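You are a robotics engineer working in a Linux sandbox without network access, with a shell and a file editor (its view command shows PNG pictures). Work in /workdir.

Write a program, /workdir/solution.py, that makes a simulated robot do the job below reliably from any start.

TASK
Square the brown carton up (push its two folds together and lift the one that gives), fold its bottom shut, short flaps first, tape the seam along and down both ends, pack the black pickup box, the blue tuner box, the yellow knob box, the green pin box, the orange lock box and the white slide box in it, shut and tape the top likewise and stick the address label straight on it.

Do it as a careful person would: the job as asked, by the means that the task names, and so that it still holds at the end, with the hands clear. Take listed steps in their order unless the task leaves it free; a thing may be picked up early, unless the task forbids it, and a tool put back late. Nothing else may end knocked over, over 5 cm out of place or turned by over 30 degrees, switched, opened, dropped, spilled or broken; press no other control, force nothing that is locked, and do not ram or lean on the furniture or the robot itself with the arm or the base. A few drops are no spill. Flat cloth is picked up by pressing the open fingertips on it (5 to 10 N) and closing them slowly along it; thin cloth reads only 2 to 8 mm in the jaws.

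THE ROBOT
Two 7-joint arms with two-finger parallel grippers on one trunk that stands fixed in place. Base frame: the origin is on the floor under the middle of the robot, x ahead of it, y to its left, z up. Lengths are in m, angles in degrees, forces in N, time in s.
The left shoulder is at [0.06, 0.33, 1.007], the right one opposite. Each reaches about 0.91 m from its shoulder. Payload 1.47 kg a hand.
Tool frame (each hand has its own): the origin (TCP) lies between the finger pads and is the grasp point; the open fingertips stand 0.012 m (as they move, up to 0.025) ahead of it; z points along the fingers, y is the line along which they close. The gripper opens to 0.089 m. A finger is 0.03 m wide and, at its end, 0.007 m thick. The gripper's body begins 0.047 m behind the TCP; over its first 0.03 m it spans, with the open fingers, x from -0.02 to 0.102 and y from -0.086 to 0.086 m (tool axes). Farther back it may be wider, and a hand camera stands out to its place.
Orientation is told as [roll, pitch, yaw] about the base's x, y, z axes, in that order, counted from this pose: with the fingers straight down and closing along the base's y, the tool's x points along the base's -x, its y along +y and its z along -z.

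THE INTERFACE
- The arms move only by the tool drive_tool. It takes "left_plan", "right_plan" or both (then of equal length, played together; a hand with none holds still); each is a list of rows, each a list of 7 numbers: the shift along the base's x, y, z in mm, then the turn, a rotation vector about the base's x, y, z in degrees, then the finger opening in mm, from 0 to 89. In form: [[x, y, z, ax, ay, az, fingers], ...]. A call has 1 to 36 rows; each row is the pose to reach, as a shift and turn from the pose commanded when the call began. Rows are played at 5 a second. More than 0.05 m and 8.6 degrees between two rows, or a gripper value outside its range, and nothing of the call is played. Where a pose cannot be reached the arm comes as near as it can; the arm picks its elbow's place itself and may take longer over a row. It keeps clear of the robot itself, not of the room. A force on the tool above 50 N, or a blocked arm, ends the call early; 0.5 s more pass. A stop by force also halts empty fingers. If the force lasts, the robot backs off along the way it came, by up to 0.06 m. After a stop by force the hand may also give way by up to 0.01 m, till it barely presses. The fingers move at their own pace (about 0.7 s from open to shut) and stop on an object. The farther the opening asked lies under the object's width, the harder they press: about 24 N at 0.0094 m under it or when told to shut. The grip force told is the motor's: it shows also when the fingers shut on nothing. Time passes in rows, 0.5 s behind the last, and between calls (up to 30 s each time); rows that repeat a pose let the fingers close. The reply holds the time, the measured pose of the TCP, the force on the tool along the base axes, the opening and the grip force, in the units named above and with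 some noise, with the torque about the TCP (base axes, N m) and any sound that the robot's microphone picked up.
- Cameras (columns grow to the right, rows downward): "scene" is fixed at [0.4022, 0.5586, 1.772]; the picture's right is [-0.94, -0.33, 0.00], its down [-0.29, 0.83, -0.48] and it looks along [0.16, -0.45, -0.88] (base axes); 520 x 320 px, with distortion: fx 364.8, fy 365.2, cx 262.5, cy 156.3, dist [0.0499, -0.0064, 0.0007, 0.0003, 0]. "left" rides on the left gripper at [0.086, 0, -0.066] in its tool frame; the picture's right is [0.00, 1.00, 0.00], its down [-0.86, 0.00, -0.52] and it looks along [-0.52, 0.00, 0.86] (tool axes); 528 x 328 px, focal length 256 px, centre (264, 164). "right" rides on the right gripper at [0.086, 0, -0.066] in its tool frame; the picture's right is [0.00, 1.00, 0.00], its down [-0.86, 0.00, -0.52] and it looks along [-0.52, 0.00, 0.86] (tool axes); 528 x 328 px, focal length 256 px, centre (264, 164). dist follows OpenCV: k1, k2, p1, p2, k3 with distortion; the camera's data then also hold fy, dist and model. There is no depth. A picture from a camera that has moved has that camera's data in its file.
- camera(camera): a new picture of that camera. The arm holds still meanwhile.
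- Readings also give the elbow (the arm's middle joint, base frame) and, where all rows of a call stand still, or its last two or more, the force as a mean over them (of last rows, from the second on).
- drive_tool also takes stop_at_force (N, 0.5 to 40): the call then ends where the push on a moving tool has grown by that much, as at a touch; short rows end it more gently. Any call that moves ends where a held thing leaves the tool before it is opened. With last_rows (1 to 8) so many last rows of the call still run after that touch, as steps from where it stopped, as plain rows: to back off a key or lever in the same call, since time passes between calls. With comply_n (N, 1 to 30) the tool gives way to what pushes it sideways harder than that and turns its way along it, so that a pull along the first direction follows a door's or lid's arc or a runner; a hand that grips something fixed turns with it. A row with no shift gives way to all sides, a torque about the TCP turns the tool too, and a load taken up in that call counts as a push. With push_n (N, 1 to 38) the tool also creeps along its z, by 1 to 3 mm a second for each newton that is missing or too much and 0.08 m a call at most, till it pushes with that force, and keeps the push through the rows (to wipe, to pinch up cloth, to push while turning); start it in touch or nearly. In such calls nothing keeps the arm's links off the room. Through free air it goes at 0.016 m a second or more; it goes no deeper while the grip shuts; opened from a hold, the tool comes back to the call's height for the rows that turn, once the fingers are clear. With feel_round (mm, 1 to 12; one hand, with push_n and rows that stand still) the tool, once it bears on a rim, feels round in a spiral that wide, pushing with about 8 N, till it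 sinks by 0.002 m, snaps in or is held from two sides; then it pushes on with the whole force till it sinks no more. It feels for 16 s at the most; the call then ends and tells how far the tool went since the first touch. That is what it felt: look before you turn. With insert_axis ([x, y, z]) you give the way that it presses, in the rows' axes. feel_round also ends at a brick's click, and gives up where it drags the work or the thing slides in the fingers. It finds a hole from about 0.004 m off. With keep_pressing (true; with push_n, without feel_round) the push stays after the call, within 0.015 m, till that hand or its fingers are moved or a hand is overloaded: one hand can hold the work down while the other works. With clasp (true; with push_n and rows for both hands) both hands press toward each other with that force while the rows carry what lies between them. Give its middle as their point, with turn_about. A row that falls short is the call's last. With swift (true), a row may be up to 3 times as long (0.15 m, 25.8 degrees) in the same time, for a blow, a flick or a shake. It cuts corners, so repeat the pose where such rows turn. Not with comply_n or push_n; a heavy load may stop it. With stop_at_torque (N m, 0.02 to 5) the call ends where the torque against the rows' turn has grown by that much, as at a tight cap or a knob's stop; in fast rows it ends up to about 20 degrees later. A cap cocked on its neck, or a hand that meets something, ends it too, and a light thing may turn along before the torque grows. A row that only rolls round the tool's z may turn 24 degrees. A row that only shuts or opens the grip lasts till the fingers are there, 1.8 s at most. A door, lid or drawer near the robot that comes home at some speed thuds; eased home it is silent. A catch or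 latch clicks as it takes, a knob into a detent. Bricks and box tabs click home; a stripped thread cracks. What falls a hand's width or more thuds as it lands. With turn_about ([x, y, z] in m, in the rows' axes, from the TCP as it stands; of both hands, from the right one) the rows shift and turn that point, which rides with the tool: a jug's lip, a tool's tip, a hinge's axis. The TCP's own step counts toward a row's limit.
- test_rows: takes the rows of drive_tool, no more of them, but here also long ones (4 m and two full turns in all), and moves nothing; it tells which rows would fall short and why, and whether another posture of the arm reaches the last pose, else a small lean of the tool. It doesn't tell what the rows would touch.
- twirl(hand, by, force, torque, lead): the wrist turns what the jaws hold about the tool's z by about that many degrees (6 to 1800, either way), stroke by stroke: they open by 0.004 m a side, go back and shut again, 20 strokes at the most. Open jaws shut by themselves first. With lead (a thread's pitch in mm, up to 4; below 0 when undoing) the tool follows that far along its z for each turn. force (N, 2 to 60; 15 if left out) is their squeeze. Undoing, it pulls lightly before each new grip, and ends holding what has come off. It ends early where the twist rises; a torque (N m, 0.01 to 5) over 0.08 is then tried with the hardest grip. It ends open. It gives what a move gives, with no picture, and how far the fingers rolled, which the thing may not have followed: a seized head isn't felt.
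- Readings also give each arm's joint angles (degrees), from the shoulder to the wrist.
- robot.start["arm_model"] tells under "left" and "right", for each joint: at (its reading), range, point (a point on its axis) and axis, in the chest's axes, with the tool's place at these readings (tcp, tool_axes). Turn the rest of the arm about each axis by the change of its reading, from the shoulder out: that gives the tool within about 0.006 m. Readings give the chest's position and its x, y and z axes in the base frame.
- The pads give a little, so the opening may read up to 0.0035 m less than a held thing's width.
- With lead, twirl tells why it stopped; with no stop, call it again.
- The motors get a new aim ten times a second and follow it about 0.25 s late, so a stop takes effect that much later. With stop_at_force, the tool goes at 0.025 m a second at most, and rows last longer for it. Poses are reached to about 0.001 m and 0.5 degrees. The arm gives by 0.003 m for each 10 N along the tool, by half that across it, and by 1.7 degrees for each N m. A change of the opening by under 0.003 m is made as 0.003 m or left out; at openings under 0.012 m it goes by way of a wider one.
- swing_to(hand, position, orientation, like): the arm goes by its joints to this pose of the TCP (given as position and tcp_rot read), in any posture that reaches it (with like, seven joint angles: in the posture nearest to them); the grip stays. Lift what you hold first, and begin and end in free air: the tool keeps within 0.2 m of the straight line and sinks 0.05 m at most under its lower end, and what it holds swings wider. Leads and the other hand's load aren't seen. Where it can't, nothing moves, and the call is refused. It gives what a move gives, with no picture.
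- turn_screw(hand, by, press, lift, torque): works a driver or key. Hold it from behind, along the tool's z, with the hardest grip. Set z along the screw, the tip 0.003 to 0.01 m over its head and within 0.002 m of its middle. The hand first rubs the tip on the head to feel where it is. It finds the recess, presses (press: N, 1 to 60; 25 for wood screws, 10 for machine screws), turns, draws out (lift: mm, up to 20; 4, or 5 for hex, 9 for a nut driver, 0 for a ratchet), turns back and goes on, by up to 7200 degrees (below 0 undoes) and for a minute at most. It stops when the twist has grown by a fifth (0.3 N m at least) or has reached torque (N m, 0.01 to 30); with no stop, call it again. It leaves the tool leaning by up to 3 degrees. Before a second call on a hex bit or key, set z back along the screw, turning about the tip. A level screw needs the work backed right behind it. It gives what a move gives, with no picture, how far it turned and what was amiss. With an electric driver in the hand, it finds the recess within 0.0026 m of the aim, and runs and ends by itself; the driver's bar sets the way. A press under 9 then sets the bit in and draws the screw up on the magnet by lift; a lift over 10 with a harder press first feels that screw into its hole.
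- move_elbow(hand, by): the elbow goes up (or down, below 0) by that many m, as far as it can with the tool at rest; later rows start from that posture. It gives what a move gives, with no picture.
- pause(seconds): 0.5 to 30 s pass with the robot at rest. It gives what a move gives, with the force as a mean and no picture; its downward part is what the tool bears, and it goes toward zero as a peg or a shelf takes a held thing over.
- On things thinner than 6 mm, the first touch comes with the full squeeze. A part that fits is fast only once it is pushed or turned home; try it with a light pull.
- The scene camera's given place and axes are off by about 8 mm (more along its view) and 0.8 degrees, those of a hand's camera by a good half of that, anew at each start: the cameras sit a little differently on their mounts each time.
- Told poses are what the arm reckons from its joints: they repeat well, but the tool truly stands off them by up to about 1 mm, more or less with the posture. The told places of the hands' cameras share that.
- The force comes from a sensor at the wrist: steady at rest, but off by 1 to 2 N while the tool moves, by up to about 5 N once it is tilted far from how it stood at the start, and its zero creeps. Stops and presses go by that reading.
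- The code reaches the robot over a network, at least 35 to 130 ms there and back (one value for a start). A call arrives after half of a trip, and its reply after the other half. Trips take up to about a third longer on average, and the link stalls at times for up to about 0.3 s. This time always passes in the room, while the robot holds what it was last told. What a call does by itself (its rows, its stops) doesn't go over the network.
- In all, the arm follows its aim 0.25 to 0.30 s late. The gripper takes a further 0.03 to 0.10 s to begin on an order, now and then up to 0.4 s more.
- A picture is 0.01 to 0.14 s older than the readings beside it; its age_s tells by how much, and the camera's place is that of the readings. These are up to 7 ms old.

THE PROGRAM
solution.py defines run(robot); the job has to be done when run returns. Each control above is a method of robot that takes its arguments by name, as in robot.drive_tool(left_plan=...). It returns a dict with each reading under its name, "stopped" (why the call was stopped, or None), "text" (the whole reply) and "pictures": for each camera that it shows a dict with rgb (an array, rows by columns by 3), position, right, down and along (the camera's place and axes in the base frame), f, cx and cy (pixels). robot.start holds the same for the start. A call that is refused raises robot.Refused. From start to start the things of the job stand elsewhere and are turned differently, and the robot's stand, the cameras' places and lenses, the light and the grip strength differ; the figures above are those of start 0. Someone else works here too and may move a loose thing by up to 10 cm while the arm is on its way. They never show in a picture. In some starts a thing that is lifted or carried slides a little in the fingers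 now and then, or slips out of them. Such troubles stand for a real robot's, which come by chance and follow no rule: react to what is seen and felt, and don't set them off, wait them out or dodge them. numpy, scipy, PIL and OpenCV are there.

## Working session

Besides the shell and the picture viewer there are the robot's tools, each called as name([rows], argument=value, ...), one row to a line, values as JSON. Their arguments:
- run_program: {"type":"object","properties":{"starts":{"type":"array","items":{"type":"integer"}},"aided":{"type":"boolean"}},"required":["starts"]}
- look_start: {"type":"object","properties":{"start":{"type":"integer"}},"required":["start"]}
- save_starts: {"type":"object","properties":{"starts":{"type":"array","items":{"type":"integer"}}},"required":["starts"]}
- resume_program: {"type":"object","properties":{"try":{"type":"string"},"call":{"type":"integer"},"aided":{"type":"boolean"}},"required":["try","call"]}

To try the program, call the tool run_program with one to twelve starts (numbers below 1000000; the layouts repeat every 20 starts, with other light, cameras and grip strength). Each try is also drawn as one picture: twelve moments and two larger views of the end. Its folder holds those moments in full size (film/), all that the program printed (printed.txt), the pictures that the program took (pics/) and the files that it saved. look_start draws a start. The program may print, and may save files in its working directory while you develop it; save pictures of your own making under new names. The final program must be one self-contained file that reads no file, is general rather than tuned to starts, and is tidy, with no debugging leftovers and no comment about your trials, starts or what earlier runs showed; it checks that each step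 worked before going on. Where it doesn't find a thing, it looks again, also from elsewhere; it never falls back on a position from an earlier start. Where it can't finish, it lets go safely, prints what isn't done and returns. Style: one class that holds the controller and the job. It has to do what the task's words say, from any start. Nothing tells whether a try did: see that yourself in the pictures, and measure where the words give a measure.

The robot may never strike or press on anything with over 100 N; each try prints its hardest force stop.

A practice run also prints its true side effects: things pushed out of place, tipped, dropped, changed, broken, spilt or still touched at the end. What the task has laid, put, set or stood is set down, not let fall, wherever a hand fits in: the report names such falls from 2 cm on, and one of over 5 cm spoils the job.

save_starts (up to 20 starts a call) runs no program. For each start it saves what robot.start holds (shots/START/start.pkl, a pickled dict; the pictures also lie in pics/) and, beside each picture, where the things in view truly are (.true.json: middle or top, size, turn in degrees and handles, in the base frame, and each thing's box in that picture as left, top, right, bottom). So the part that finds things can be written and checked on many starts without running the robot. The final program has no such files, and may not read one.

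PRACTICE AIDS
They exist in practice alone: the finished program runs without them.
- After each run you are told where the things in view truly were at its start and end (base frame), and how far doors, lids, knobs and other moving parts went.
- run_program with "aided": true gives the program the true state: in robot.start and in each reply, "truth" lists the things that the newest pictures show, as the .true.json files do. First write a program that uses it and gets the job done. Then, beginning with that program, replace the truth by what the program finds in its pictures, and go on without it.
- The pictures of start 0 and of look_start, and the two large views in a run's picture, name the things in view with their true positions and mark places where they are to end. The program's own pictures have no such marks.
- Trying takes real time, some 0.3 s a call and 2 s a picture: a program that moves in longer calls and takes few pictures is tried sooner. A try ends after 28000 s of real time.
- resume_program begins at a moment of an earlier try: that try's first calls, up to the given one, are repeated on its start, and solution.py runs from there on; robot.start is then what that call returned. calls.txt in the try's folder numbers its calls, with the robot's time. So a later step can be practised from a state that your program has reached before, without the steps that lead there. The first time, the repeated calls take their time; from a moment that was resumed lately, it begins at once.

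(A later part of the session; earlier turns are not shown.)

```bash
cd /workdir && wc -l core.py sight.py eyes.py job.py shadow.py full_shadow.py && cat lg.sh && ls runs | tail -12
```

```text
   529 core.py
   270 sight.py
   229 eyes.py
   942 job.py
   108 shadow.py
     3 full_shadow.py
  2081 total
#!/bin/bash
# lg.sh RUNGLOB : the trouble lines of the logs
for d in runs/$1*; do echo "== ${d#runs/}"; grep -a 'BAD\|Could not\|refused\|lacks\|stop:\|TILTED\|!!\|NOT \|FAILED\|Error\|posture asked\|text:' $d/log.txt | grep -av 'stops so far[^,]*, the hardest at [0-9]* N.\]' | grep -av "text: \['heard: snap'\]" | cut -c1-${W:-190} | head -${N:-9}; done
092_start48
092_start51
092_start53
092_start58
093_start41
093_start44
093_start45
093_start48
093_start50
093_start51
093_start53
093_start58
```

```bash
cd /workdir && cat job.py
```

```text
from eyes import *

FOLD = HALF_LENGTH + HALF_WIDTH - CARD
# How the hands stand at the folds (offset along the fold, lean), and how high and slanted the right one holds its fold.
STANCES = {'left': [(-0.01, lean) for lean in (0, 12, 24)], 'right': [(-0.01, 0)]}
HOLDS = [(0.0065, 8), (0.002, 1), (0.008, 8), (0.003, -6)]
# How the left hand takes the carton by a long flap: offset along it, slant, and the camera's side.
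PINCHES = [(offset, slant, 1) for offset in (-0.045, -0.07) for slant in (30, 40, 20, 50)]
STRIP, LABEL_SPOT = 0.02, vec(0, -0.03, SHUT)

ROLLER, ROLLER_RADIUS = vec(0.140, -0.049, 0), 0.012
# Where the roller's axle passes the carton: beyond its ends, over its top, and at the tape's tails.
END, TOP, TAIL, MIDWAY = OUTER[0] + ROLLER_RADIUS + 0.002, SHUT + ROLLER_RADIUS + 0.005, SHUT - 0.054, -0.015
GUN_HULL = np.vstack([(HANDLE + GUN_EDGES[1]) * [1, 1, side] for side in (1, -1)])
GUN_BLOCKS = {'handle': ((-0.08, -0.019, 0), 0, (0.068, 0.011, 0.017)), 'roll': ((0.038, 0.007, 0), None, (0.053, 0, 0.029)),
              'nose': ((0.09, -0.035, 0), 0, (0.063, 0.027, 0.029))}
AT_THE_GUN = dict.fromkeys([*GUN_BLOCKS, 'clutter'], 0)


class Job(Eyes):

    # ------------------------------------------------------------ the carton

    def __init__(self, robot):
        super().__init__(robot)
        self.cameras = self.gun_place = self.seat = self.label_hand = None
        self.gun_is_out = False
        self.doubted = np.zeros(3)
        self.turning, self.fallen = [], set()

    def steps(self):
        def shut(end):
            return [(f'fold the short {end} flaps', self.fold_short_flaps), (f'fold the long {end} flaps', self.fold_long_flaps),
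                    (f'tape the {end} from one end', self.tape_half), ('put the tape gun back', self.end_taping),
                    *[('give the carton a quarter turn', functools.partial(self.turn_carton, quarter)) for quarter in (1, 0)],
                    (f'tape the {end} from the other end', self.tape_half), ('put the tape gun back', self.end_taping)]

        return [('find the things', self.survey), ('square the carton up', self.square_up), ('stand it up', self.stand_up),
                *shut('bottom'), ('lay it on its side', self.lay_on_side), ('set it upright', self.set_upright),
                ('spread its flaps', self.spread_flaps), *[(f'pack the {name} box', functools.partial(self.pack, name)) for name in BOXES],
                *shut('top'), ('take the label', self.take_label), ('stick the label on', self.stick_label),
                ('smooth the label', self.smooth_label)]

    def run(self, first=0):
        steps = self.steps()
        for k, (what, step) in list(enumerate(steps))[first:]:
            if not self.insist(what, step):
                print('Not done:', ', '.join(what for what, _ in steps[k:]))
                break
        self.insist('clear the hands', self.finish)

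    def insist(self, what, step):
        """Does the step, and after a mishap begins it again with a new look. Tells whether it got done."""
        for attempt in range(4):
            try:
                if attempt:
                    self.recover()
                step()
                return True
            except (RuntimeError, self.robot.Refused) as mishap:
                print(f'Could not {what}: {mishap}')
        return False

    def confirm(self, name, place, seen):
        """Stops the step if a thing isn't seen at its place, unless a new look has just found it there again."""
        if not seen and np.linalg.norm(place - self.doubted) > 0.005:
            self.doubted = place
            raise RuntimeError(f'{name} is not where it was')

    def recover(self):
        self.free_hands()
        if 'carton' in self.blocks:
            self.see_carton()

    def free_hands(self):
        """Sets down what the hands carry, but for the label, and takes them off the work."""
        for hand in HANDS:
            self.resync(hand)
        self.still_held()
        self.lay_gun_down()
        carrying = [hand for hand in self.busy if hand != self.label_hand]
        if carrying:
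            self.play({hand: [shifted(self.aim[hand], -0.2 * Z)] for hand in carrying}, step=0.006, stop_at_force=4, loose=True)
            self.let_go(*carrying)
        for hand in HANDS:
            if self.aim[hand][0][2] < TABLE + 0.3:
                self.go(hand, backed(self.aim[hand], 0.03), shifted(backed(self.aim[hand], 0.03), 0.07 * Z), step=0.015, loose=True)

    def finish(self):
        self.label_hand = None
        self.put_gun_back()
        self.park(*HANDS)

    def survey(self):
        """Finds the things of the job, and chooses the place to work on the carton."""
        def found(name, find, target, reach):
            first = find(pictures, target, reach)
            return self.search(name, lambda others, _: find(others, target, reach), target) if first is None else first

        self.blocks = {'bench': (vec(0.9, 0, TABLE), 0, vec(0.65, 1.0, 0.25))}
        pictures = self.calibrate(self.survey_pictures())
        del self.blocks['bench']
        self.set_label(found('the label', self.find_label, vec(0.7, -0.05, FEEDER_TOP), (0.22, 0.3)))
        label = self.label
        self.blocks['leaflet'] = at_height(label + vec(0.16, 0.24, 0), TABLE + 0.1), 0, vec(0.06, 0.13, 0.125)
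        self.blocks['clutter'] = at_height(label + 0.35 * X, TABLE + 0.05), 0, vec(0.3, 0.7, 0.05)
        self.set_gun(found('the tape gun', self.find_gun, at_height(label + vec(-0.13, -0.4, 0), TABLE), (0.3, 0.35)))
        self.set_carton(found('the carton', lambda others, target, reach: self.find_carton(others, [vec(*target[:2], -72, 2, 0, 0, 0, 0, 1, 0)], reach),
                              at_height(label + vec(-0.18, -0.17, 0), TABLE), 0.12))
        for name in BOXES:
            self.blocks[name] = found(f'the {name} box', functools.partial(self.find_box, name), at_height(label + vec(-0.17, 0.17, 0), TABLE), (0.19, 0.33))
        footprints = [corners(centre[None], turn(Z, heading)[None], half[None])
                      for centre, heading, half in (self.blocks[name] for name in (*BOXES, 'carton'))]
        self.bare_table = cv2.convexHull(np.float32(footprints).reshape(-1, 3)[:, :2].copy())
        spot = at_height(label + vec(np.interp(label[0], [0.62, 0.82], [-0.17, -0.225]), -0.135, 0), 0)
        self.work_place = spot, np.interp(label[0], [0.62, 0.8], [-72, -57])

    def set_label(self, label):
        self.label, self.label_axes = label[0], turn(Z, label[1])
        self.blocks['feeder'] = at_height(self.label + 0.053 * self.label_axes[:, 0], TABLE + 0.041), label[1], vec(0.06, 0.06, 0.041)

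    def set_carton(self, state):
        """Notes how the carton stands, and the room that it takes."""
        self.state, self.heading, self.shear, self.lying = state, state[2], state[3], state[8]
        self.along, self.across = level(self.heading), level(self.heading + 90)
        centres, axes, halves = carton_slabs(state[None])
        self.panels = centres[0], axes[0], halves
        self.middle, points = centres[0, :4].mean(0), corners(*self.panels)
        self.blocks['carton'] = bounding_block(points[[0, 1, 2, 3, 8, 9, 10, 11]], self.heading)
        self.blocks['flaps'] = bounding_block(points[4:8], self.heading)

    def changed(self, **changes):
        """The carton's state with those changes."""
        state = self.state.copy()
        for name, value in changes.items():
            state[STATE[name]] = value[:2] if name == 'place' else value
        return state

    def see_carton(self, **changes):
        """Looks for the carton, expecting it as last seen but for the changes, or as before or after a turn."""
        def find(pictures, reach):
            self.watch_boxes(pictures)
            return self.find_carton(pictures, self.turning or [self.state], reach)

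        self.set_carton(self.changed(**changes))
        self.set_carton(self.search('the carton', find, self.middle + 0.03 * Z * (not self.lying)))
        self.turning = []

    def see_box(self, name):
        place = self.blocks[name][0]
        self.blocks[name] = self.search(f'the {name} box', lambda pictures, reach: self.find_box(name, pictures, place, (reach, reach)), place)

    def best_hand(self, path, options, **touched):
        """The lowest cost at which one of the hands can play its path alone, and that hand."""
        return min((self.choose(path, {hand: options[hand]}, **touched)[0], hand) for hand in HANDS)

    def approach(self, path, options, **touched):
        """Brings the hands to the first poses of their paths at the carton, and makes sure that it is still there."""
        chosen = self.enter(path, options, carton=0, flaps=0, **touched)
        self.confirm('the carton', self.middle, self.carton_is_there())
        return chosen

    def on_carton(self, along, across, up):
        return self.middle + along * self.along + across * self.across + up * Z

    def both(self, pose, values, **options):
        """Plays pose(hand, value) for the values with both hands."""
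        return self.play({hand: [pose(hand, value) for value in values] for hand in HANDS}, **options)

    def fold_pose(self, hand, stance, hold, angle=2, squeeze=0.0, up=0.0):
        """Shut fingers against a fold of the lying carton while its walls stand at that angle."""
        (offset, lean), (height, slant) = stance, hold
        height, slant = np.interp(angle, [16, 45], [height, 0]), np.interp(angle, [16, 45], [slant, 0])
        u, a, low = self.along, self.across, TABLE - self.middle[2]
        tilt, lift = np.interp(angle, [35, 85], [2, 52]), np.interp(angle, [45, 85], [0, 0.012])
        if hand == 'left':
            axes = frame(sind(tilt) * u + cosd(tilt) * (sind(lean) * a - cosd(lean) * Z), u)
            corner = self.on_carton(squeeze - FOLD - 0.03 * cosd(tilt), offset, low + 0.0015 + lift + 0.007 * sind(lean))
        else:
            axes = frame(-sind(slant) * u - cosd(slant) * Z, -u)
            rise = angle - math.degrees(math.asin((0.03 * (sind(tilt) - sind(2)) + lift) / 0.21))
            corner = self.on_carton(FOLD - 0.14 * (1 - cosd(rise)) - squeeze, offset,
                                    low + height - 0.08 * max(squeeze, 0) + 0.14 * (sind(rise) - sind(2)))
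        tip = corner - SIDE[hand] * 0.015 * axes[:, 0]
        return tip + up * Z - axes[:, 2] * tip_lead(0), axes, 0

    def squaring_path(self, hand, stance):
        return ([self.fold_pose(hand, stance, HOLDS[0], 2, squeeze, up) for squeeze, up in ((-0.008, 0.06), (-0.008, 0))]
                + [self.fold_pose(hand, stance, HOLDS[0], angle) for angle in (35, 60, 85, 105, 70, 40)])

    def make_room(self):
        """Slides the flat carton, if need be, to where the fingers fit in beside both of its folds."""
        start = self.state
        others = [block for name, block in self.blocks.items() if name not in ('carton', 'flaps')]
        outline = np.array([(x, y, 0, 0) for x in np.linspace(-FOLD, FOLD, 24) for y in np.linspace(-OPEN, OPEN, 16)])
        fingers = np.array([(side * (FOLD + out), -0.01, 0.015, 0.02) for side in (1, -1) for out in (0.01, 0.025)])

        def room(shape, state):
            placed = np.column_stack([at_height(state, TABLE + 0.01) + shape[:, :3] @ turn(Z, state[2]).T, shape[:, 3]])
            return min(block_gap(placed, block) for block in others)

        def cost(move):
            return (shortfall(room(fingers, start + move), 0.02) + shortfall(room(outline, start + move), 0.012)
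                    + np.linalg.norm(move) / 0.08 + 0.8 * move.any())

        ways = []
        for move in sorted((np.pad(vec(x, y) / 100, (0, 8)) for x in range(-12, 13, 2) for y in range(-12, 13, 2)), key=cost)[:60]:
            if ways and cost(move) + 0.6 > min(way[0] for way in ways):
                break
            self.set_carton(start + move)
            squaring = self.choose(self.squaring_path, STANCES, carton=0, flaps=0)[0]
            self.set_carton(self.half_open())
            ways.append((cost(move) + (squaring + self.choose(self.raising_path, {'left': PINCHES}, carton=0, flaps=0)[0]) / 3, move))
        self.set_carton(start)
        move = min(ways, key=lambda way: way[0])[1]
        print('   room', len(ways), round(min(c for c, _ in ways), 1), (move[:2] * 1000).round(), room(fingers, start).round(3))
        if move.any():
            self.slide(at_height(move, 0))

    def slide(self, by):
        """Draws the flat carton over the table under the open fingertips."""
        def path(hand, option):
            press = touching(frame(-Z, option * self.across), self.on_carton(0.02, 0, 0.006), Z, 70)
            end = shifted(press, by + 0.004 * unit(by))
            return [shifted(press, 0.05 * Z), press, end, shifted(end, 0.05 * Z)]

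        _, hand = self.best_hand(path, dict.fromkeys(HANDS, [1, -1]), carton=0, flaps=0)
        _, press, end, clear = path(hand, self.approach(path, {hand: [1, -1]})[hand])
        unloaded = self.force(hand)
        self.go(hand, shifted(press, 0.002 * Z), step=0.01)
        depth = self.press(hand, -Z, 9, unloaded, 0.0004)
        self.go(hand, shifted(end, (0.002 - depth) * Z), step=0.004, rest=2)
        self.go(hand, clear, step=0.015)
        self.see_carton(place=self.middle + by)

    def half_open(self):
        """The state in which the flat carton comes to rest once its creases have been bent."""
        return self.changed(place=self.on_carton(-HALF_WIDTH * (1 - cosd(40)), 0, 0), shear=36)

    def square_up(self):
        """Pushes the folds together, lifts the right one and bends the creases past square."""
        def move(stops, **options):
            self.both(lambda hand, stop: self.fold_pose(hand, stance, hold, *stop), stops, **options)

        self.see_carton()
        if self.shear > 22:
            return
        self.make_room()
        stance = self.approach(self.squaring_path, STANCES)['left']
        for hold in HOLDS:
            squeeze = self.prise(move)
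            if squeeze:
                break
        else:
            raise RuntimeError('the carton does not open')
        self.turning = [self.state, self.half_open()]
        move([(angle, np.interp(angle, [16, 40, 85], [squeeze, 0.007, 0])) for angle in (18, 21, *range(25, 106, 5))])
        self.wait(6)
        move([(angle,) for angle in range(100, 34, -5)] + [(35, -0.01), (35, -0.01, 0.1)])
        self.set_carton(self.half_open())
        self.see_carton()
        if self.shear < 22:
            raise RuntimeError('the carton has fallen flat again')

    def prise(self, move):
        """Squeezes the flat carton and lifts one fold a little. Tells the squeeze if that has opened it, else lets go."""
        def span():
            tips = [self.measured(hand)[0] + tip_lead(0) * self.measured(hand)[1][:, 2] for hand in HANDS]
            return np.linalg.norm(tips[1] - tips[0])

        move([(2, -0.008, 0.012), (2, -0.008, 0.002)], step=0.02, rest=1)
< truncated lines 272-677 >
...option, 90, at_height(spot, TABLE + SHUT + 0.05), heading)
            return poses + [shifted(poses[-1], -0.035 * Z)]

        ways = {'right': [(0, slant, camera) for slant in (0, -20, 20, -40) for camera in (1, -1)],
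                'left': [(-0.02, slant, camera) for slant in (30, 45, 15) for camera in (1, -1)]}
        self.clear_place(carton_block(upright))
        _, hand = self.best_hand(path, ways, carton=0, flaps=0)
        poses = path(hand, self.approach(path, {hand: ways[hand]})[hand])
        self.go(hand, poses[1], step=0.02)
        self.pinch(hand)
        self.turning = [self.state, upright]
        self.go(hand, *poses[3:], step=0.025, angle=6)
        self.shift(hand, -0.03 * Z, step=0.005, stop_at_force=4)
        self.let_go(hand)
        self.set_carton(upright)
        self.see_carton()
        if self.lying:
            raise RuntimeError('the carton has fallen over')

    # ------------------------------------------------------------ packing

    def box_grasp(self, block, span, side, tilt, offset=0.0):
        """The pose that holds a box across one of its two level axes, with the camera on either side."""
        centre, heading, half = block
        camera = side * level(heading + 90 * (1 - span))
        axes, width = frame(sind(tilt) * camera - cosd(tilt) * Z, camera), 2000 * half[span]
        return centre + offset * camera + (half[2] - 0.014) * Z - axes[:, 2] * tip_lead(width), axes, width

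    def carrying_path(self, block, grasp, margin, to, rotation, height):
        """Poses that take up a box, carry it at that height and set it down, turned, with its centre at to."""
        place, wide = carried(grasp, block[0], rotation, to), min(89, grasp[2] + margin)
        start, end = shifted(grasp, height * Z), shifted(place, (height + block[0][2] - to[2]) * Z)
        return [opened(backed(grasp, 0.07), wide), opened(grasp, wide),
                *[between(start, end, share) for share in np.linspace(0, 1, 5)], place]

    def best_way(self, name, place, path, options, **touched):
        """The lowest cost at which a hand can take the box along the path to the place, and what carry needs for that."""
        cost, hand = self.best_hand(path, dict.fromkeys(HANDS, options), **touched, **{name: 0})
        return cost, (name, place, hand, path, options, touched)

    def packing_way(self, name, block):
        _, span, slot, floor, offset, tilt = BOXES[name]
        place = at_height(self.on_carton(*slot, 0), TABLE + floor + block[2][2]), self.heading + 90 * span, block[2]

        def path(hand, option):
            side, margin = option
            grasp = self.box_grasp(block, span, side, tilt, offset)
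            return self.carrying_path(block, grasp, margin, place[0], turn(Z, self.heading + 90 - heading_of(grasp[1][:, 0])), 0.185)

        return self.best_way(name, place, path, [(side, margin) for margin in (20, 11) for side in (1, -1)], carton=2, flaps=2)

    def is_tipped(self, name):
        return self.blocks[name][2][2] != BOXES[name][0][2] / 2

    def moving_way(self, name, keep_clear, later_cost):
        """The cheapest way to set a box, face up, on a free spot of the table away from the block keep_clear."""
        block, half, tipped = self.blocks[name], vec(*BOXES[name][0]) / 2, self.is_tipped(name)
        others = [other for key, other in self.blocks.items() if key != name] + [keep_clear]
        heading = block[1] + 90 * (block[2][0] != half[0])
        low, high = self.bare_table[:, 0].min(0), self.bare_table[:, 0].max(0)
        places = [(vec(x, y, TABLE + half[2]), heading + angle, half)
                  for x in np.arange(low[0], high[0], 0.025) for y in np.arange(low[1], high[1], 0.025)
                  if cv2.pointPolygonTest(self.bare_table, (x, y), True) > 0.025 for angle in (0, 45, -45, 90)]
        options = [(0, side, 62, 18) for side in (1, -1)] if tipped else [
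            (span, side, tilt, margin) for tilt, margin in ((20, 18), (40, 18), (0, 12), (55, 12))
            for span in (1, 0) for side in (1, -1) if half[span] < 0.039]

        def merit(place):
            room = min(apart(place, other) for other in others)
            reach = max(np.linalg.norm((place[0] - SHOULDER[hand])[:2]) for hand in HANDS)
            return min(room, 0.04) + min(apart(place, keep_clear), 0.11) / 3 - max(reach, 0.62) / 5 - (room < 0.006)

        best = math.inf, None
        for place in sorted(places, key=merit, reverse=True)[:90:3]:
            def path(hand, option, place=place):
                span, side, tilt, margin = option
                grasp = self.box_grasp(block, span, side, tilt)
                rotation = turn(Z, place[1] - heading) @ turn(grasp[1][:, 1], 90 * tipped * np.sign(np.cross(Z, grasp[1][:, 0]) @ grasp[1][:, 1]))
                return self.carrying_path(block, grasp, margin, place[0], rotation, 0.05)

            later = later_cost(place) if merit(place) > -0.5 else math.inf
            if later < 6:
                cost, way = self.best_way(name, place, path, options)
                best = min(best, (cost + later, way), key=lambda one: one[0])
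                if best[0] < 5:
                    break
        return best

    def clear_place(self, place):
        """Moves away the boxes that lie where the carton is to go."""
        for name in self.boxes():
            if apart(self.blocks[name], place) < 0.012:
                self.see_box(name)
                print('   clearing', name, apart(self.blocks[name], place))
                cost, way = self.moving_way(name, place, lambda _: 0)
                if way:
                    self.carry(*way)

    def has_fallen_in(self, name):
        """Whether a box that has left the fingers lies in the carton: seen there whole, or in part and nowhere else."""
        pictures = self.look(self.middle, 0.4, other_way=1)
        found = self.find_box(name, pictures, self.blocks[name][0], (0.2, 0.2))
        inside = top_points((at_height(self.middle, TABLE + 0.03), self.heading, vec(*OUTER, 0)), 40)
        return apart(found or self.blocks[name], self.blocks['carton']) < -0.005 and colour_share(pictures, name, inside, self.panels).mean() > 0.01

    def pack(self, name):
        if name not in self.fallen or not self.has_fallen_in(name):
            self.put_in(name)
        del self.blocks[name]

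    def put_in(self, name):
        """Takes the box to its place in the carton; if that suits the arms better, by way of another spot on the table."""
        self.see_box(name)
        cost, way = (math.inf, None) if self.is_tipped(name) else self.packing_way(name, self.blocks[name])
        if cost > 6:
            moving_cost, moving = self.moving_way(name, self.blocks['carton'], lambda place: self.packing_way(name, place)[0])
            print(f'   {name}: direct {cost:.1f}, relay {moving_cost:.1f}', moving and moving[2])
            if moving_cost < cost:
                self.carry(*moving)
                cost, way = self.packing_way(name, self.blocks[name])
        if cost > 40:
            raise RuntimeError('no hand can take it there')
        self.carry(*way)

    def carry(self, name, place, hand, path, options, touched):
        """Takes the box along the path, sets it down gently and makes sure that it is at its place."""
        poses = path(hand, self.enter(path, {hand: options}, **touched, **{name: 0})[hand])
        self.confirm(f'the {name} box', self.blocks[name][0], self.box_is_at(name, self.pictures(hand), self.blocks[name], 0.007))
        width = poses[-1][2]
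        self.go(hand, poses[1], step=0.02, stop_at_force=12)
        self.hold(hand, width - 10, width - 5, width + 3, 'the box')
        self.fallen.add(name)
        poses = [opened(pose, width - 10) for pose in poses]
        try:
            self.go(hand, *poses[2:-1], step=0.025)
            if not self.go(hand, shifted(poses[-1], 0.016 * Z), step=0.02, stop_at_force=8):
                self.go(hand, shifted(poses[-1], -0.008 * Z), step=0.003, stop_at_force=3)
        finally:
            self.blocks[name] = at_height(self.aim[hand][0], TABLE + place[2][2]), *place[1:]
        self.release(width + 7, hand)
        self.go(hand, opened(poses[-2], width + 7), step=0.02)
        self.blocks[name] = place
        if not self.box_is_at(name, self.pictures(hand), place, 0.012):
            raise RuntimeError(f'the {name} box is not at its place')
        self.fallen.discard(name)

    # ------------------------------------------------------------ the label

    def label_pinch(self, option):
        """The pose that pinches the strip of the label that hangs over the feeder's lip."""
        swing, offset, camera = option
        strip = self.label_axes @ turn(Y, 15)
        axes = strip @ frame(level(swing), camera * level(swing + 90))
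        tip = self.label - STRIP / 2 * self.label_axes[:, 0] + strip @ vec(-0.0015 - 0.015 * abs(sind(swing)), offset, 0)
        return tip - tip_lead(0) * axes[:, 2], axes, 0

    def laying_path(self, hand, spot):
        """Poses that set the far edge of the label on the carton and unroll the rest of it about that edge."""
        toward = -SIDE[hand] * self.along
        rotation = turn(Z, heading_of(toward)) @ turn(Y, 35) @ self.label_axes.T
        edge = spot + 1.5 * STRIP * toward
        arc = [edge + 1.97 * STRIP * (sind(angle) * Z - cosd(angle) * toward) for angle in (50, 40, 30, 20, 11)]
        return [carried(self.label_grasp, self.label - STRIP / 2 * self.label_axes[:, 0], rotation, point) for point in [arc[0] + 0.05 * Z] + arc]

    def peel(self, hand, pinch):
        """Pinches the label a little above its plane and tries it with a light pull, until it leaves its backing."""
        ahead = self.label_axes[:, 0]
        for _ in range(40):
            self.label_grasp = shifted(pinch, self.random.uniform(-0.001, 0.001) * ahead)
            grasp = shifted(self.label_grasp, self.random.uniform(0.0025, 0.0048) * Z)
            for _ in range(2):
                self.resync(hand)
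                self.go(hand, opened(grasp, 24), step=0.01, rest=2)
            unloaded = self.force(hand)
            self.grip(hand, 0)
            free = abs(self.force(hand) - unloaded)[2] < 1.5
            for by in (0.0015, 0.0025):
                if free:
                    self.shift(hand, -by * ahead, rest=2)
                    free = abs((self.force(hand) - unloaded) @ ahead) < 1
            print(f'{(1000 * (grasp[0] - pinch[0])[::2]).round(1)} w{self.width(hand):.1f}', end=' ')
            if free and self.width(hand) > 0.1:
                return
            self.go(hand, grasp)
            self.grip(hand, 24)
        raise RuntimeError('the label does not come off its backing')

    def take_label(self):
        def path(hand, option):
            pinch = self.label_pinch(option)
            return [opened(backed(pinch, 0.05), 24), opened(pinch, 24), shifted(pinch, self.label_axes @ vec(-0.03, 0, 0.08))]

        if self.label_hand in self.busy:
            return
        place = self.label
        self.set_label(self.search('the label', lambda pictures, reach: self.find_label(pictures, place, (reach, reach)), place))
        options = [(swing, offset, camera) for swing, offset in ((0, 0), (0, 0.015), (-15, 0.015), (-30, 0.02), (15, -0.015)) for camera in (1, -1)]
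        _, hand = self.best_hand(path, dict.fromkeys(HANDS, options), feeder=0)
        self.peel(hand, self.label_pinch(self.enter(path, {hand: options}, feeder=0)[hand]))
        self.label_hand, self.busy[hand] = hand, (0.1, 5)
        self.shift(hand, self.label_axes @ vec(-0.02, 0, 0.02), step=0.005)
        self.shift(hand, self.label_axes @ vec(-0.01, 0, 0.06), step=0.015)

    def lay_label(self, hand):
        """Lays the label on the carton, and pins it there with the other hand while the fingers come off its glue."""
        other, toward, spot = HANDS[hand == 'left'], -SIDE[hand] * self.along, self.on_carton(*LABEL_SPOT)
        poses = self.laying_path(hand, spot)

        def pin(option, up):
            tilt, camera = option
            axes = frame(-sind(tilt) * toward - cosd(tilt) * Z, camera * self.across)
            return touching(axes, spot + (0.018 - 0.007 * cosd(tilt) + 0.3 * up) * toward + up * Z, Z)

        def path(which, option):
            return poses if which == hand else [pin(option, 0.07)] * 5 + [pin(option, 0)]

        option = self.approach(path, {hand: [0], other: [(tilt, camera) for tilt in (40, 50) for camera in (1, -1)]})[other]
        self.go(hand, poses[1], step=0.01)
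        self.go(hand, *poses[2:], step=0.004, rest=1)
        self.go(other, pin(option, 0.012), step=0.015, rest=2)
        unloaded = self.force(other)
        self.go(other, pin(option, 0), step=0.003)
        self.press(other, -Z, 8, unloaded, 0.0005)
        self.wait(2)
        self.release(8, hand)
        self.go(hand, backed(self.aim[hand], 0.028), step=0.003)
        self.go(hand, backed(self.aim[hand], 0.06))
        self.go(other, pin(option, 0.07), step=0.015)

    def see_stuck_label(self):
        """The middle of the label on the carton, where it has to lie straight."""
        self.see_carton()
        top = self.on_carton(0, 0, SHUT + 0.001)
        centre, heading, _ = self.search('the label', lambda pictures, _: self.find_label(pictures, top, (0.11, 0.11), 'wood'), top)
        print('   label at', ((centre - top) @ turn(Z, self.heading) * 1000).round(), wrap(heading - self.heading, 180))
        if abs(wrap(heading - self.heading, 90)) > 10:
            raise RuntimeError('the label is askew')
        return at_height(centre, top[2] - 0.001)

    def stick_label(self):
        if self.label_hand in self.busy:
            self.lay_label(self.label_hand)
        self.label = self.see_stuck_label()

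    def smooth_label(self):
        """Presses the label down all over with upright fingertips."""
        def dab(option, along, across, up):
            tilt, camera = option
            axes = frame(sind(tilt) * self.along - cosd(tilt) * Z, camera * self.across)
            return touching(axes, self.label + along * self.along + across * self.across + up * Z, Z)

        def path(hand, option):
            return [dab(option, 0, 0, 0.05), dab(option, -0.022, 0.02, 0), dab(option, 0.022, -0.02, 0)]

        options = [(tilt, camera) for tilt in (0, 8, -8) for camera in (1, -1)]
        _, hand = self.best_hand(path, dict.fromkeys(HANDS, options), carton=0, flaps=0)
        option = self.enter(path, {hand: options}, carton=0, flaps=0)[hand]
        unloaded = self.force(hand)
        for along in (0, 0.011, -0.011, 0.022, -0.022):
            for across in (0.02, -0.02):
                self.go(hand, dab(option, along, across, 0.025), step=0.015)
                self.go(hand, dab(option, along, across, -0.002), step=0.005)
                self.press(hand, -Z, 8, unloaded, 0.0004)
                self.wait(1)
                self.shift(hand, 0.028 * Z, step=0.015)
        self.see_stuck_label()
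```

```bash
cd /workdir && sed -n 270,480p job.py
```

```text
        move([(2, -0.008, 0.012), (2, -0.008, 0.002)], step=0.02, rest=1)
        unloaded, squeeze = self.force('right'), 0
        move([(2, 0)], step=0.003)
        while (push := max((self.force('right') - unloaded) @ self.along, 0.75 * np.linalg.norm(self.force('left')))) < 30 and squeeze < 0.04:
            squeeze += (33 - push) * 0.00055
            move([(2, squeeze)], step=0.004, rest=1)
        flat = span()
        move([(angle, squeeze) for angle in (4, 6, 8, 10, 12, 14, 16)], rest=1)
        print(f'   square squeeze {1000*squeeze:.0f} push {push:.0f} -> {(self.force("right") - unloaded) @ self.along:.0f} shrink {1000*(flat-span()):.1f}')
        if flat - span() > 0.0016 and (self.force('right') - unloaded) @ self.along > 12:
            return squeeze
        move([(angle, squeeze) for angle in (12, 8, 4, 2)] + [(2, -0.008, 0.002)], step=0.008)
        return None

    def pinch_upright(self, option, shear, to, heading):
        """Poses that pinch the carton's upper or far long flap and hold it upright with its middle at to."""
        offset, slant, camera = option
        back, out = (Z, -self.across) if self.lying else (self.across, Z)
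        axes = frame(sind(slant) * self.along - cosd(slant) * out, camera * self.along)
        depth = np.interp(abs(slant), [40, 50], [0.015, 0.003])
        pinch = self.on_carton(offset + HALF_WIDTH * cosd(shear), 0, 0) + HALF_WIDTH * sind(shear) * back + (OPEN - depth) * out, axes, 0
        poses = [shifted(backed(opened(pinch, 50), 0.07), 0.02 * Z), opened(pinch, 50), pinch]
        high = at_height(self.middle, TABLE + 0.135)
        for share in np.linspace(0, 1, 5):
            rotation = turn(Z, share * (heading - self.heading)) @ turn(self.along, -90 * share * self.lying)
            poses.append(carried(pinch, self.middle, rotation, high + share * (to - high)))
        return poses

    def half_side(self, angle):
        """From the middle of the carton at the work place to the middle of its far wall, when sheared to that angle."""
        return HALF_WIDTH * level(self.work_place[1] + angle)

    def sprung_shear(self):
        """Once it no longer bears its own weight, the lying carton springs open a little more."""
        return min(self.shear + 14 * self.lying, 90)

    def raising_path(self, hand, option):
        (spot, heading), shear, sprung = self.work_place, self.shear - 3 * self.lying, self.half_side(self.sprung_shear())
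        poses = self.pinch_upright(option, shear, at_height(spot, TABLE + OPEN + 0.02) + sprung - self.half_side(shear), heading)
        return poses + [shifted(poses[-1], self.half_side(135) - sprung)]

    def stand_up(self):
        """Stands the half-open carton on its top flaps, and bends its creases past square so that it stays square."""
        (spot, heading), sprung, side = self.work_place, self.sprung_shear(), self.half_side
        standing, u = self.changed(place=spot, heading=heading, shear=sprung, lying=False), level(heading)

        def right_path(hand, option):
            offset, tilt, camera = option
            axes = frame(-cosd(tilt) * Z - sind(tilt) * u, camera * u)
            pinch = at_height(spot + offset * u, TABLE + 2 * OPEN + 0.005), axes, 0
            return [backed(opened(shifted(pinch, -side(sprung)), 54), 0.07)] + [shifted(pinch, -side(angle)) for angle in (sprung, 135)]

        self.clear_place(carton_block(standing))
        poses = self.raising_path('left', self.approach(self.raising_path, {'left': PINCHES})['left'])
        self.go('left', poses[1], step=0.02)
        self.pinch('left')
        self.turning = [self.state, standing]
        self.go('left', *poses[3:-1], step=0.025, angle=6)
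        self.set_carton(standing)
        options = [(offset, tilt, camera) for offset in (0.05, 0.06) for camera in (1, -1) for tilt in (20, 30, 10, 0)]
        option = self.enter(right_path, {'right': options}, carton=0, flaps=0)['right']
        self.go('right', opened(right_path('right', option)[1], 54), step=0.02)
        self.pinch('right')
        held = dict(self.aim)

        def pose(hand, angle):
            return shifted(held[hand], -SIDE[hand] * (side(angle) - side(sprung)))

        self.turning = [standing, self.changed(shear=88)]
        self.both(pose, np.linspace(sprung, 135, 19)[1:])
        self.wait(6)
        self.both(pose, np.linspace(135, 90, 10)[1:])
        self.both(lambda hand, down: shifted(pose(hand, 90), -down * Z), [0.012, 0.028], step=0.006, stop_at_force=4)
        self.let_go(*HANDS)
        self.see_carton(shear=88)
        if self.lying or abs(self.shear - 90) > 7:
            raise RuntimeError('the carton does not stand square')

    def pinch(self, hand):
        self.hold(hand, 0, 1.5, 7, 'the flap')

    def let_go(self, *hands):
        self.release(30, *hands)
        self.play({hand: [backed(self.aim[hand], 0.07)] for hand in hands}, step=0.02, loose=True)

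    def fold_short_flaps(self):
        """Folds both short flaps in at once, and far past flat, since they spring back."""
        def pose(hand, option, angle, up=0.0):
            tilt, lean, camera = option
            inward = -SIDE[hand] * self.along
            axes = frame(sind(tilt) * inward + sind(lean) * self.across - Z, camera * self.along)
            flap, normal = sind(angle) * inward + cosd(angle) * Z, sind(angle) * Z - cosd(angle) * inward
            point = self.on_carton(0, 0.001 * lean, SHORT_HINGE) - HALF_LENGTH * inward + np.interp(angle, [0, 90], [0.045, 0.036]) * flap
            return shifted(touching(axes, point + CARD / 2 * normal, normal), up * Z)

        def path(hand, option):
            return [pose(hand, option, -18, 0.06)] + [pose(hand, option, angle) for angle in (-15, 45, 100, 150)]

        options = {'left': [(tilt, lean, camera) for tilt, lean in ((21, 0), (30, 0), (30, 12)) for camera in (1, -1)],
                   'right': [(tilt, lean, 1) for tilt, lean in ((21, 0), (10, 0), (0, 0), (0, 12))]}
        for _ in range(3):
            chosen = self.approach(path, options)
            self.both(lambda hand, angle: pose(hand, chosen[hand], angle), range(-15, 151, 15))
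            self.wait(10)
            self.both(lambda hand, angle: pose(hand, chosen[hand], angle), range(140, 59, -10))
            self.both(lambda hand, up: pose(hand, chosen[hand], 60, up), [0.08])
            self.see_carton(short=85)
            if min(self.state[4:6]) > 82:
                return
        if min(self.state[4:6]) < 65:
            raise RuntimeError('a short flap has sprung back')

    def long_flap_pose(self, hand, option, angle, face, up=0.0):
        """Shut fingers against the outer (1) or inner (-1) face of a long flap; the left hand has the far one."""
        offset, tilt, camera = option
        inward = SIDE[hand] * self.across
        if hand == 'left':
            axes, lean, half = frame(sind(tilt) * self.along - cosd(tilt) * Z, camera * self.across), 0, 0.015
        else:
            axes, lean, half = frame(sind(tilt) * self.across - cosd(tilt) * Z, camera * self.along), -tilt, 0.007
        slope = angle if (angle - lean) * face > 0 else lean
        normal = face * (sind(slope) * Z - cosd(slope) * inward)
        edge = self.on_carton(offset, 0, LONG_HINGE) - HALF_WIDTH * inward + FLAP * (sind(angle) * inward + cosd(angle) * Z)
        depth = 0.02 + half * abs(sind(slope - lean))
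        return shifted(touching(axes, edge - depth * (sind(slope) * inward + cosd(slope) * Z) + CARD / 2 * normal, normal), up * Z)

    def bend_long_flaps(self, first, last, rest, hold):
        """Pushes both long flaps from the first angle to the last at once, and lets them back to about rest.

        Tells whether they gave way."""
        face = np.sign(last - first)

        def path(hand, option):
            return ([self.long_flap_pose(hand, option, first, face, 0.06)]
                    + [self.long_flap_pose(hand, option, angle, face) for angle in np.linspace(first, last, 4)])

        def pose(hand, angle, up=0.0):
            return self.long_flap_pose(hand, chosen[hand], angle, face, up)

        chosen = self.approach(path, {'left': [(-0.03, tilt, camera) for tilt in (30, 40, 20) for camera in (1, -1)],
                                      'right': [(-0.03, tilt, camera) for tilt in (35, 25) for camera in (1, -1)]})
        self.both(pose, [first], step=0.02)
        if self.both(pose, np.linspace(first, last, 20)[1:], stop_at_force=16):
            self.recover()
            return False
        self.wait(hold)
        self.both(pose, np.linspace(last, rest, 8)[1:])
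        self.both(lambda hand, up: pose(hand, rest, up), [0.07])
        self.see_carton(long=0.55 * last)
        return True

    def fold_long_flaps(self):
        if not self.bend_long_flaps(min(self.state[6:8]) - 15, 96, 40, 3) and max(self.state[6:8]) < 25:
            self.fold_short_flaps()
        if min(self.state[6:8]) < 25:
            raise RuntimeError('a long flap still stands up')

    def spread_flaps(self):
        self.bend_long_flaps(max(*self.state[6:8], 0) + 10, -85, -30, 8)
        if max(self.state[6:8]) > -25:
            raise RuntimeError('a long flap is still in the way')

    # ------------------------------------------------------------ the tape

    def press(self, hand, direction, force, unloaded, give):
        """Goes on along direction, by give per missing newton, until the hand pushes with that force. Tells how far."""
        gone, before = 0, math.inf
        for _ in range(12):
            missing = force + (self.force(hand) - unloaded) @ direction
            if abs(missing) < 0.17 * force:
                return gone
            yielding = 0.7 * before < missing < 0.5 * force and before > 0
            by = np.clip(missing * give * (2.5 if yielding else 1), -0.005, 0.005)
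            if abs(gone + by) > 0.035:
                break
            self.shift(hand, by * direction, rest=1)
            gone, before = gone + by, missing
        raise RuntimeError('the hand finds nothing to press on')

    def set_gun(self, gun):
        """Notes where the tape gun lies, as centre and heading, and the room that it takes."""
        self.gun = gun
        for name, (centre, heading, half) in GUN_BLOCKS.items():
            self.blocks[name] = gun[0] + turn(Z, gun[1]) @ centre, heading if heading is None else gun[1], vec(*half)

    def see_gun(self):
        place = self.gun[0]
        self.set_gun(self.search('the tape gun', lambda pictures, reach: self.find_gun(pictures, place, (reach + 0.1,) * 2), place, ['right']))

    def gun_grasp(self, tilt=42, camera=1):
        """The pose that takes the lying gun by its handle. At the usual tilt, the handle's end comes to rest on the gripper."""
        centre, heading = self.gun
        nose = level(heading)
        return centre + turn(Z, heading) @ vec(-0.052, -0.019, 0.001), frame(sind(tilt) * nose - cosd(tilt) * Z, camera * nose), 45

    def roller_pose(self, along, up):
        """The right hand's pose with the gun nose down, and its roller there over the carton's seam."""
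        axes = np.column_stack([-Z, self.along, -self.across])
        return self.on_carton(along, 0, up) + axes @ (self.seat[0] - ROLLER), axes @ self.seat[1], 0

    def gun_route(self):
        """Poses that take the gun from its place to the carton's seam, so low that a fall would do little harm."""
        centre, heading = self.gun
        lying, upright = (centre + turn(Z, heading) @ self.seat[0], turn(Z, heading) @ self.seat[1], 0), self.roller_pose(END + 0.02, TAIL)
        fingers = lying[1][:, 2] + upright[1][:, 2]
        half_way = (lying[0] + upright[0]) / 2, frame(fingers, np.cross(fingers, Z)), 0
        poses = [lying] + [between(a, b, share) for a, b in ((lying, half_way), (half_way, upright)) for share in (0.25, 0.5, 0.75, 1)]
        hull = (GUN_HULL - self.seat[0]) @ self.seat[1]
        return ([(at_height(tcp, TABLE + 0.02 - (hull @ axes[2]).min()), axes, 0) for tcp, axes, _ in poses]
                + [self.roller_pose(along, TOP + 0.012) for along in (END + 0.02, MIDWAY)])
```

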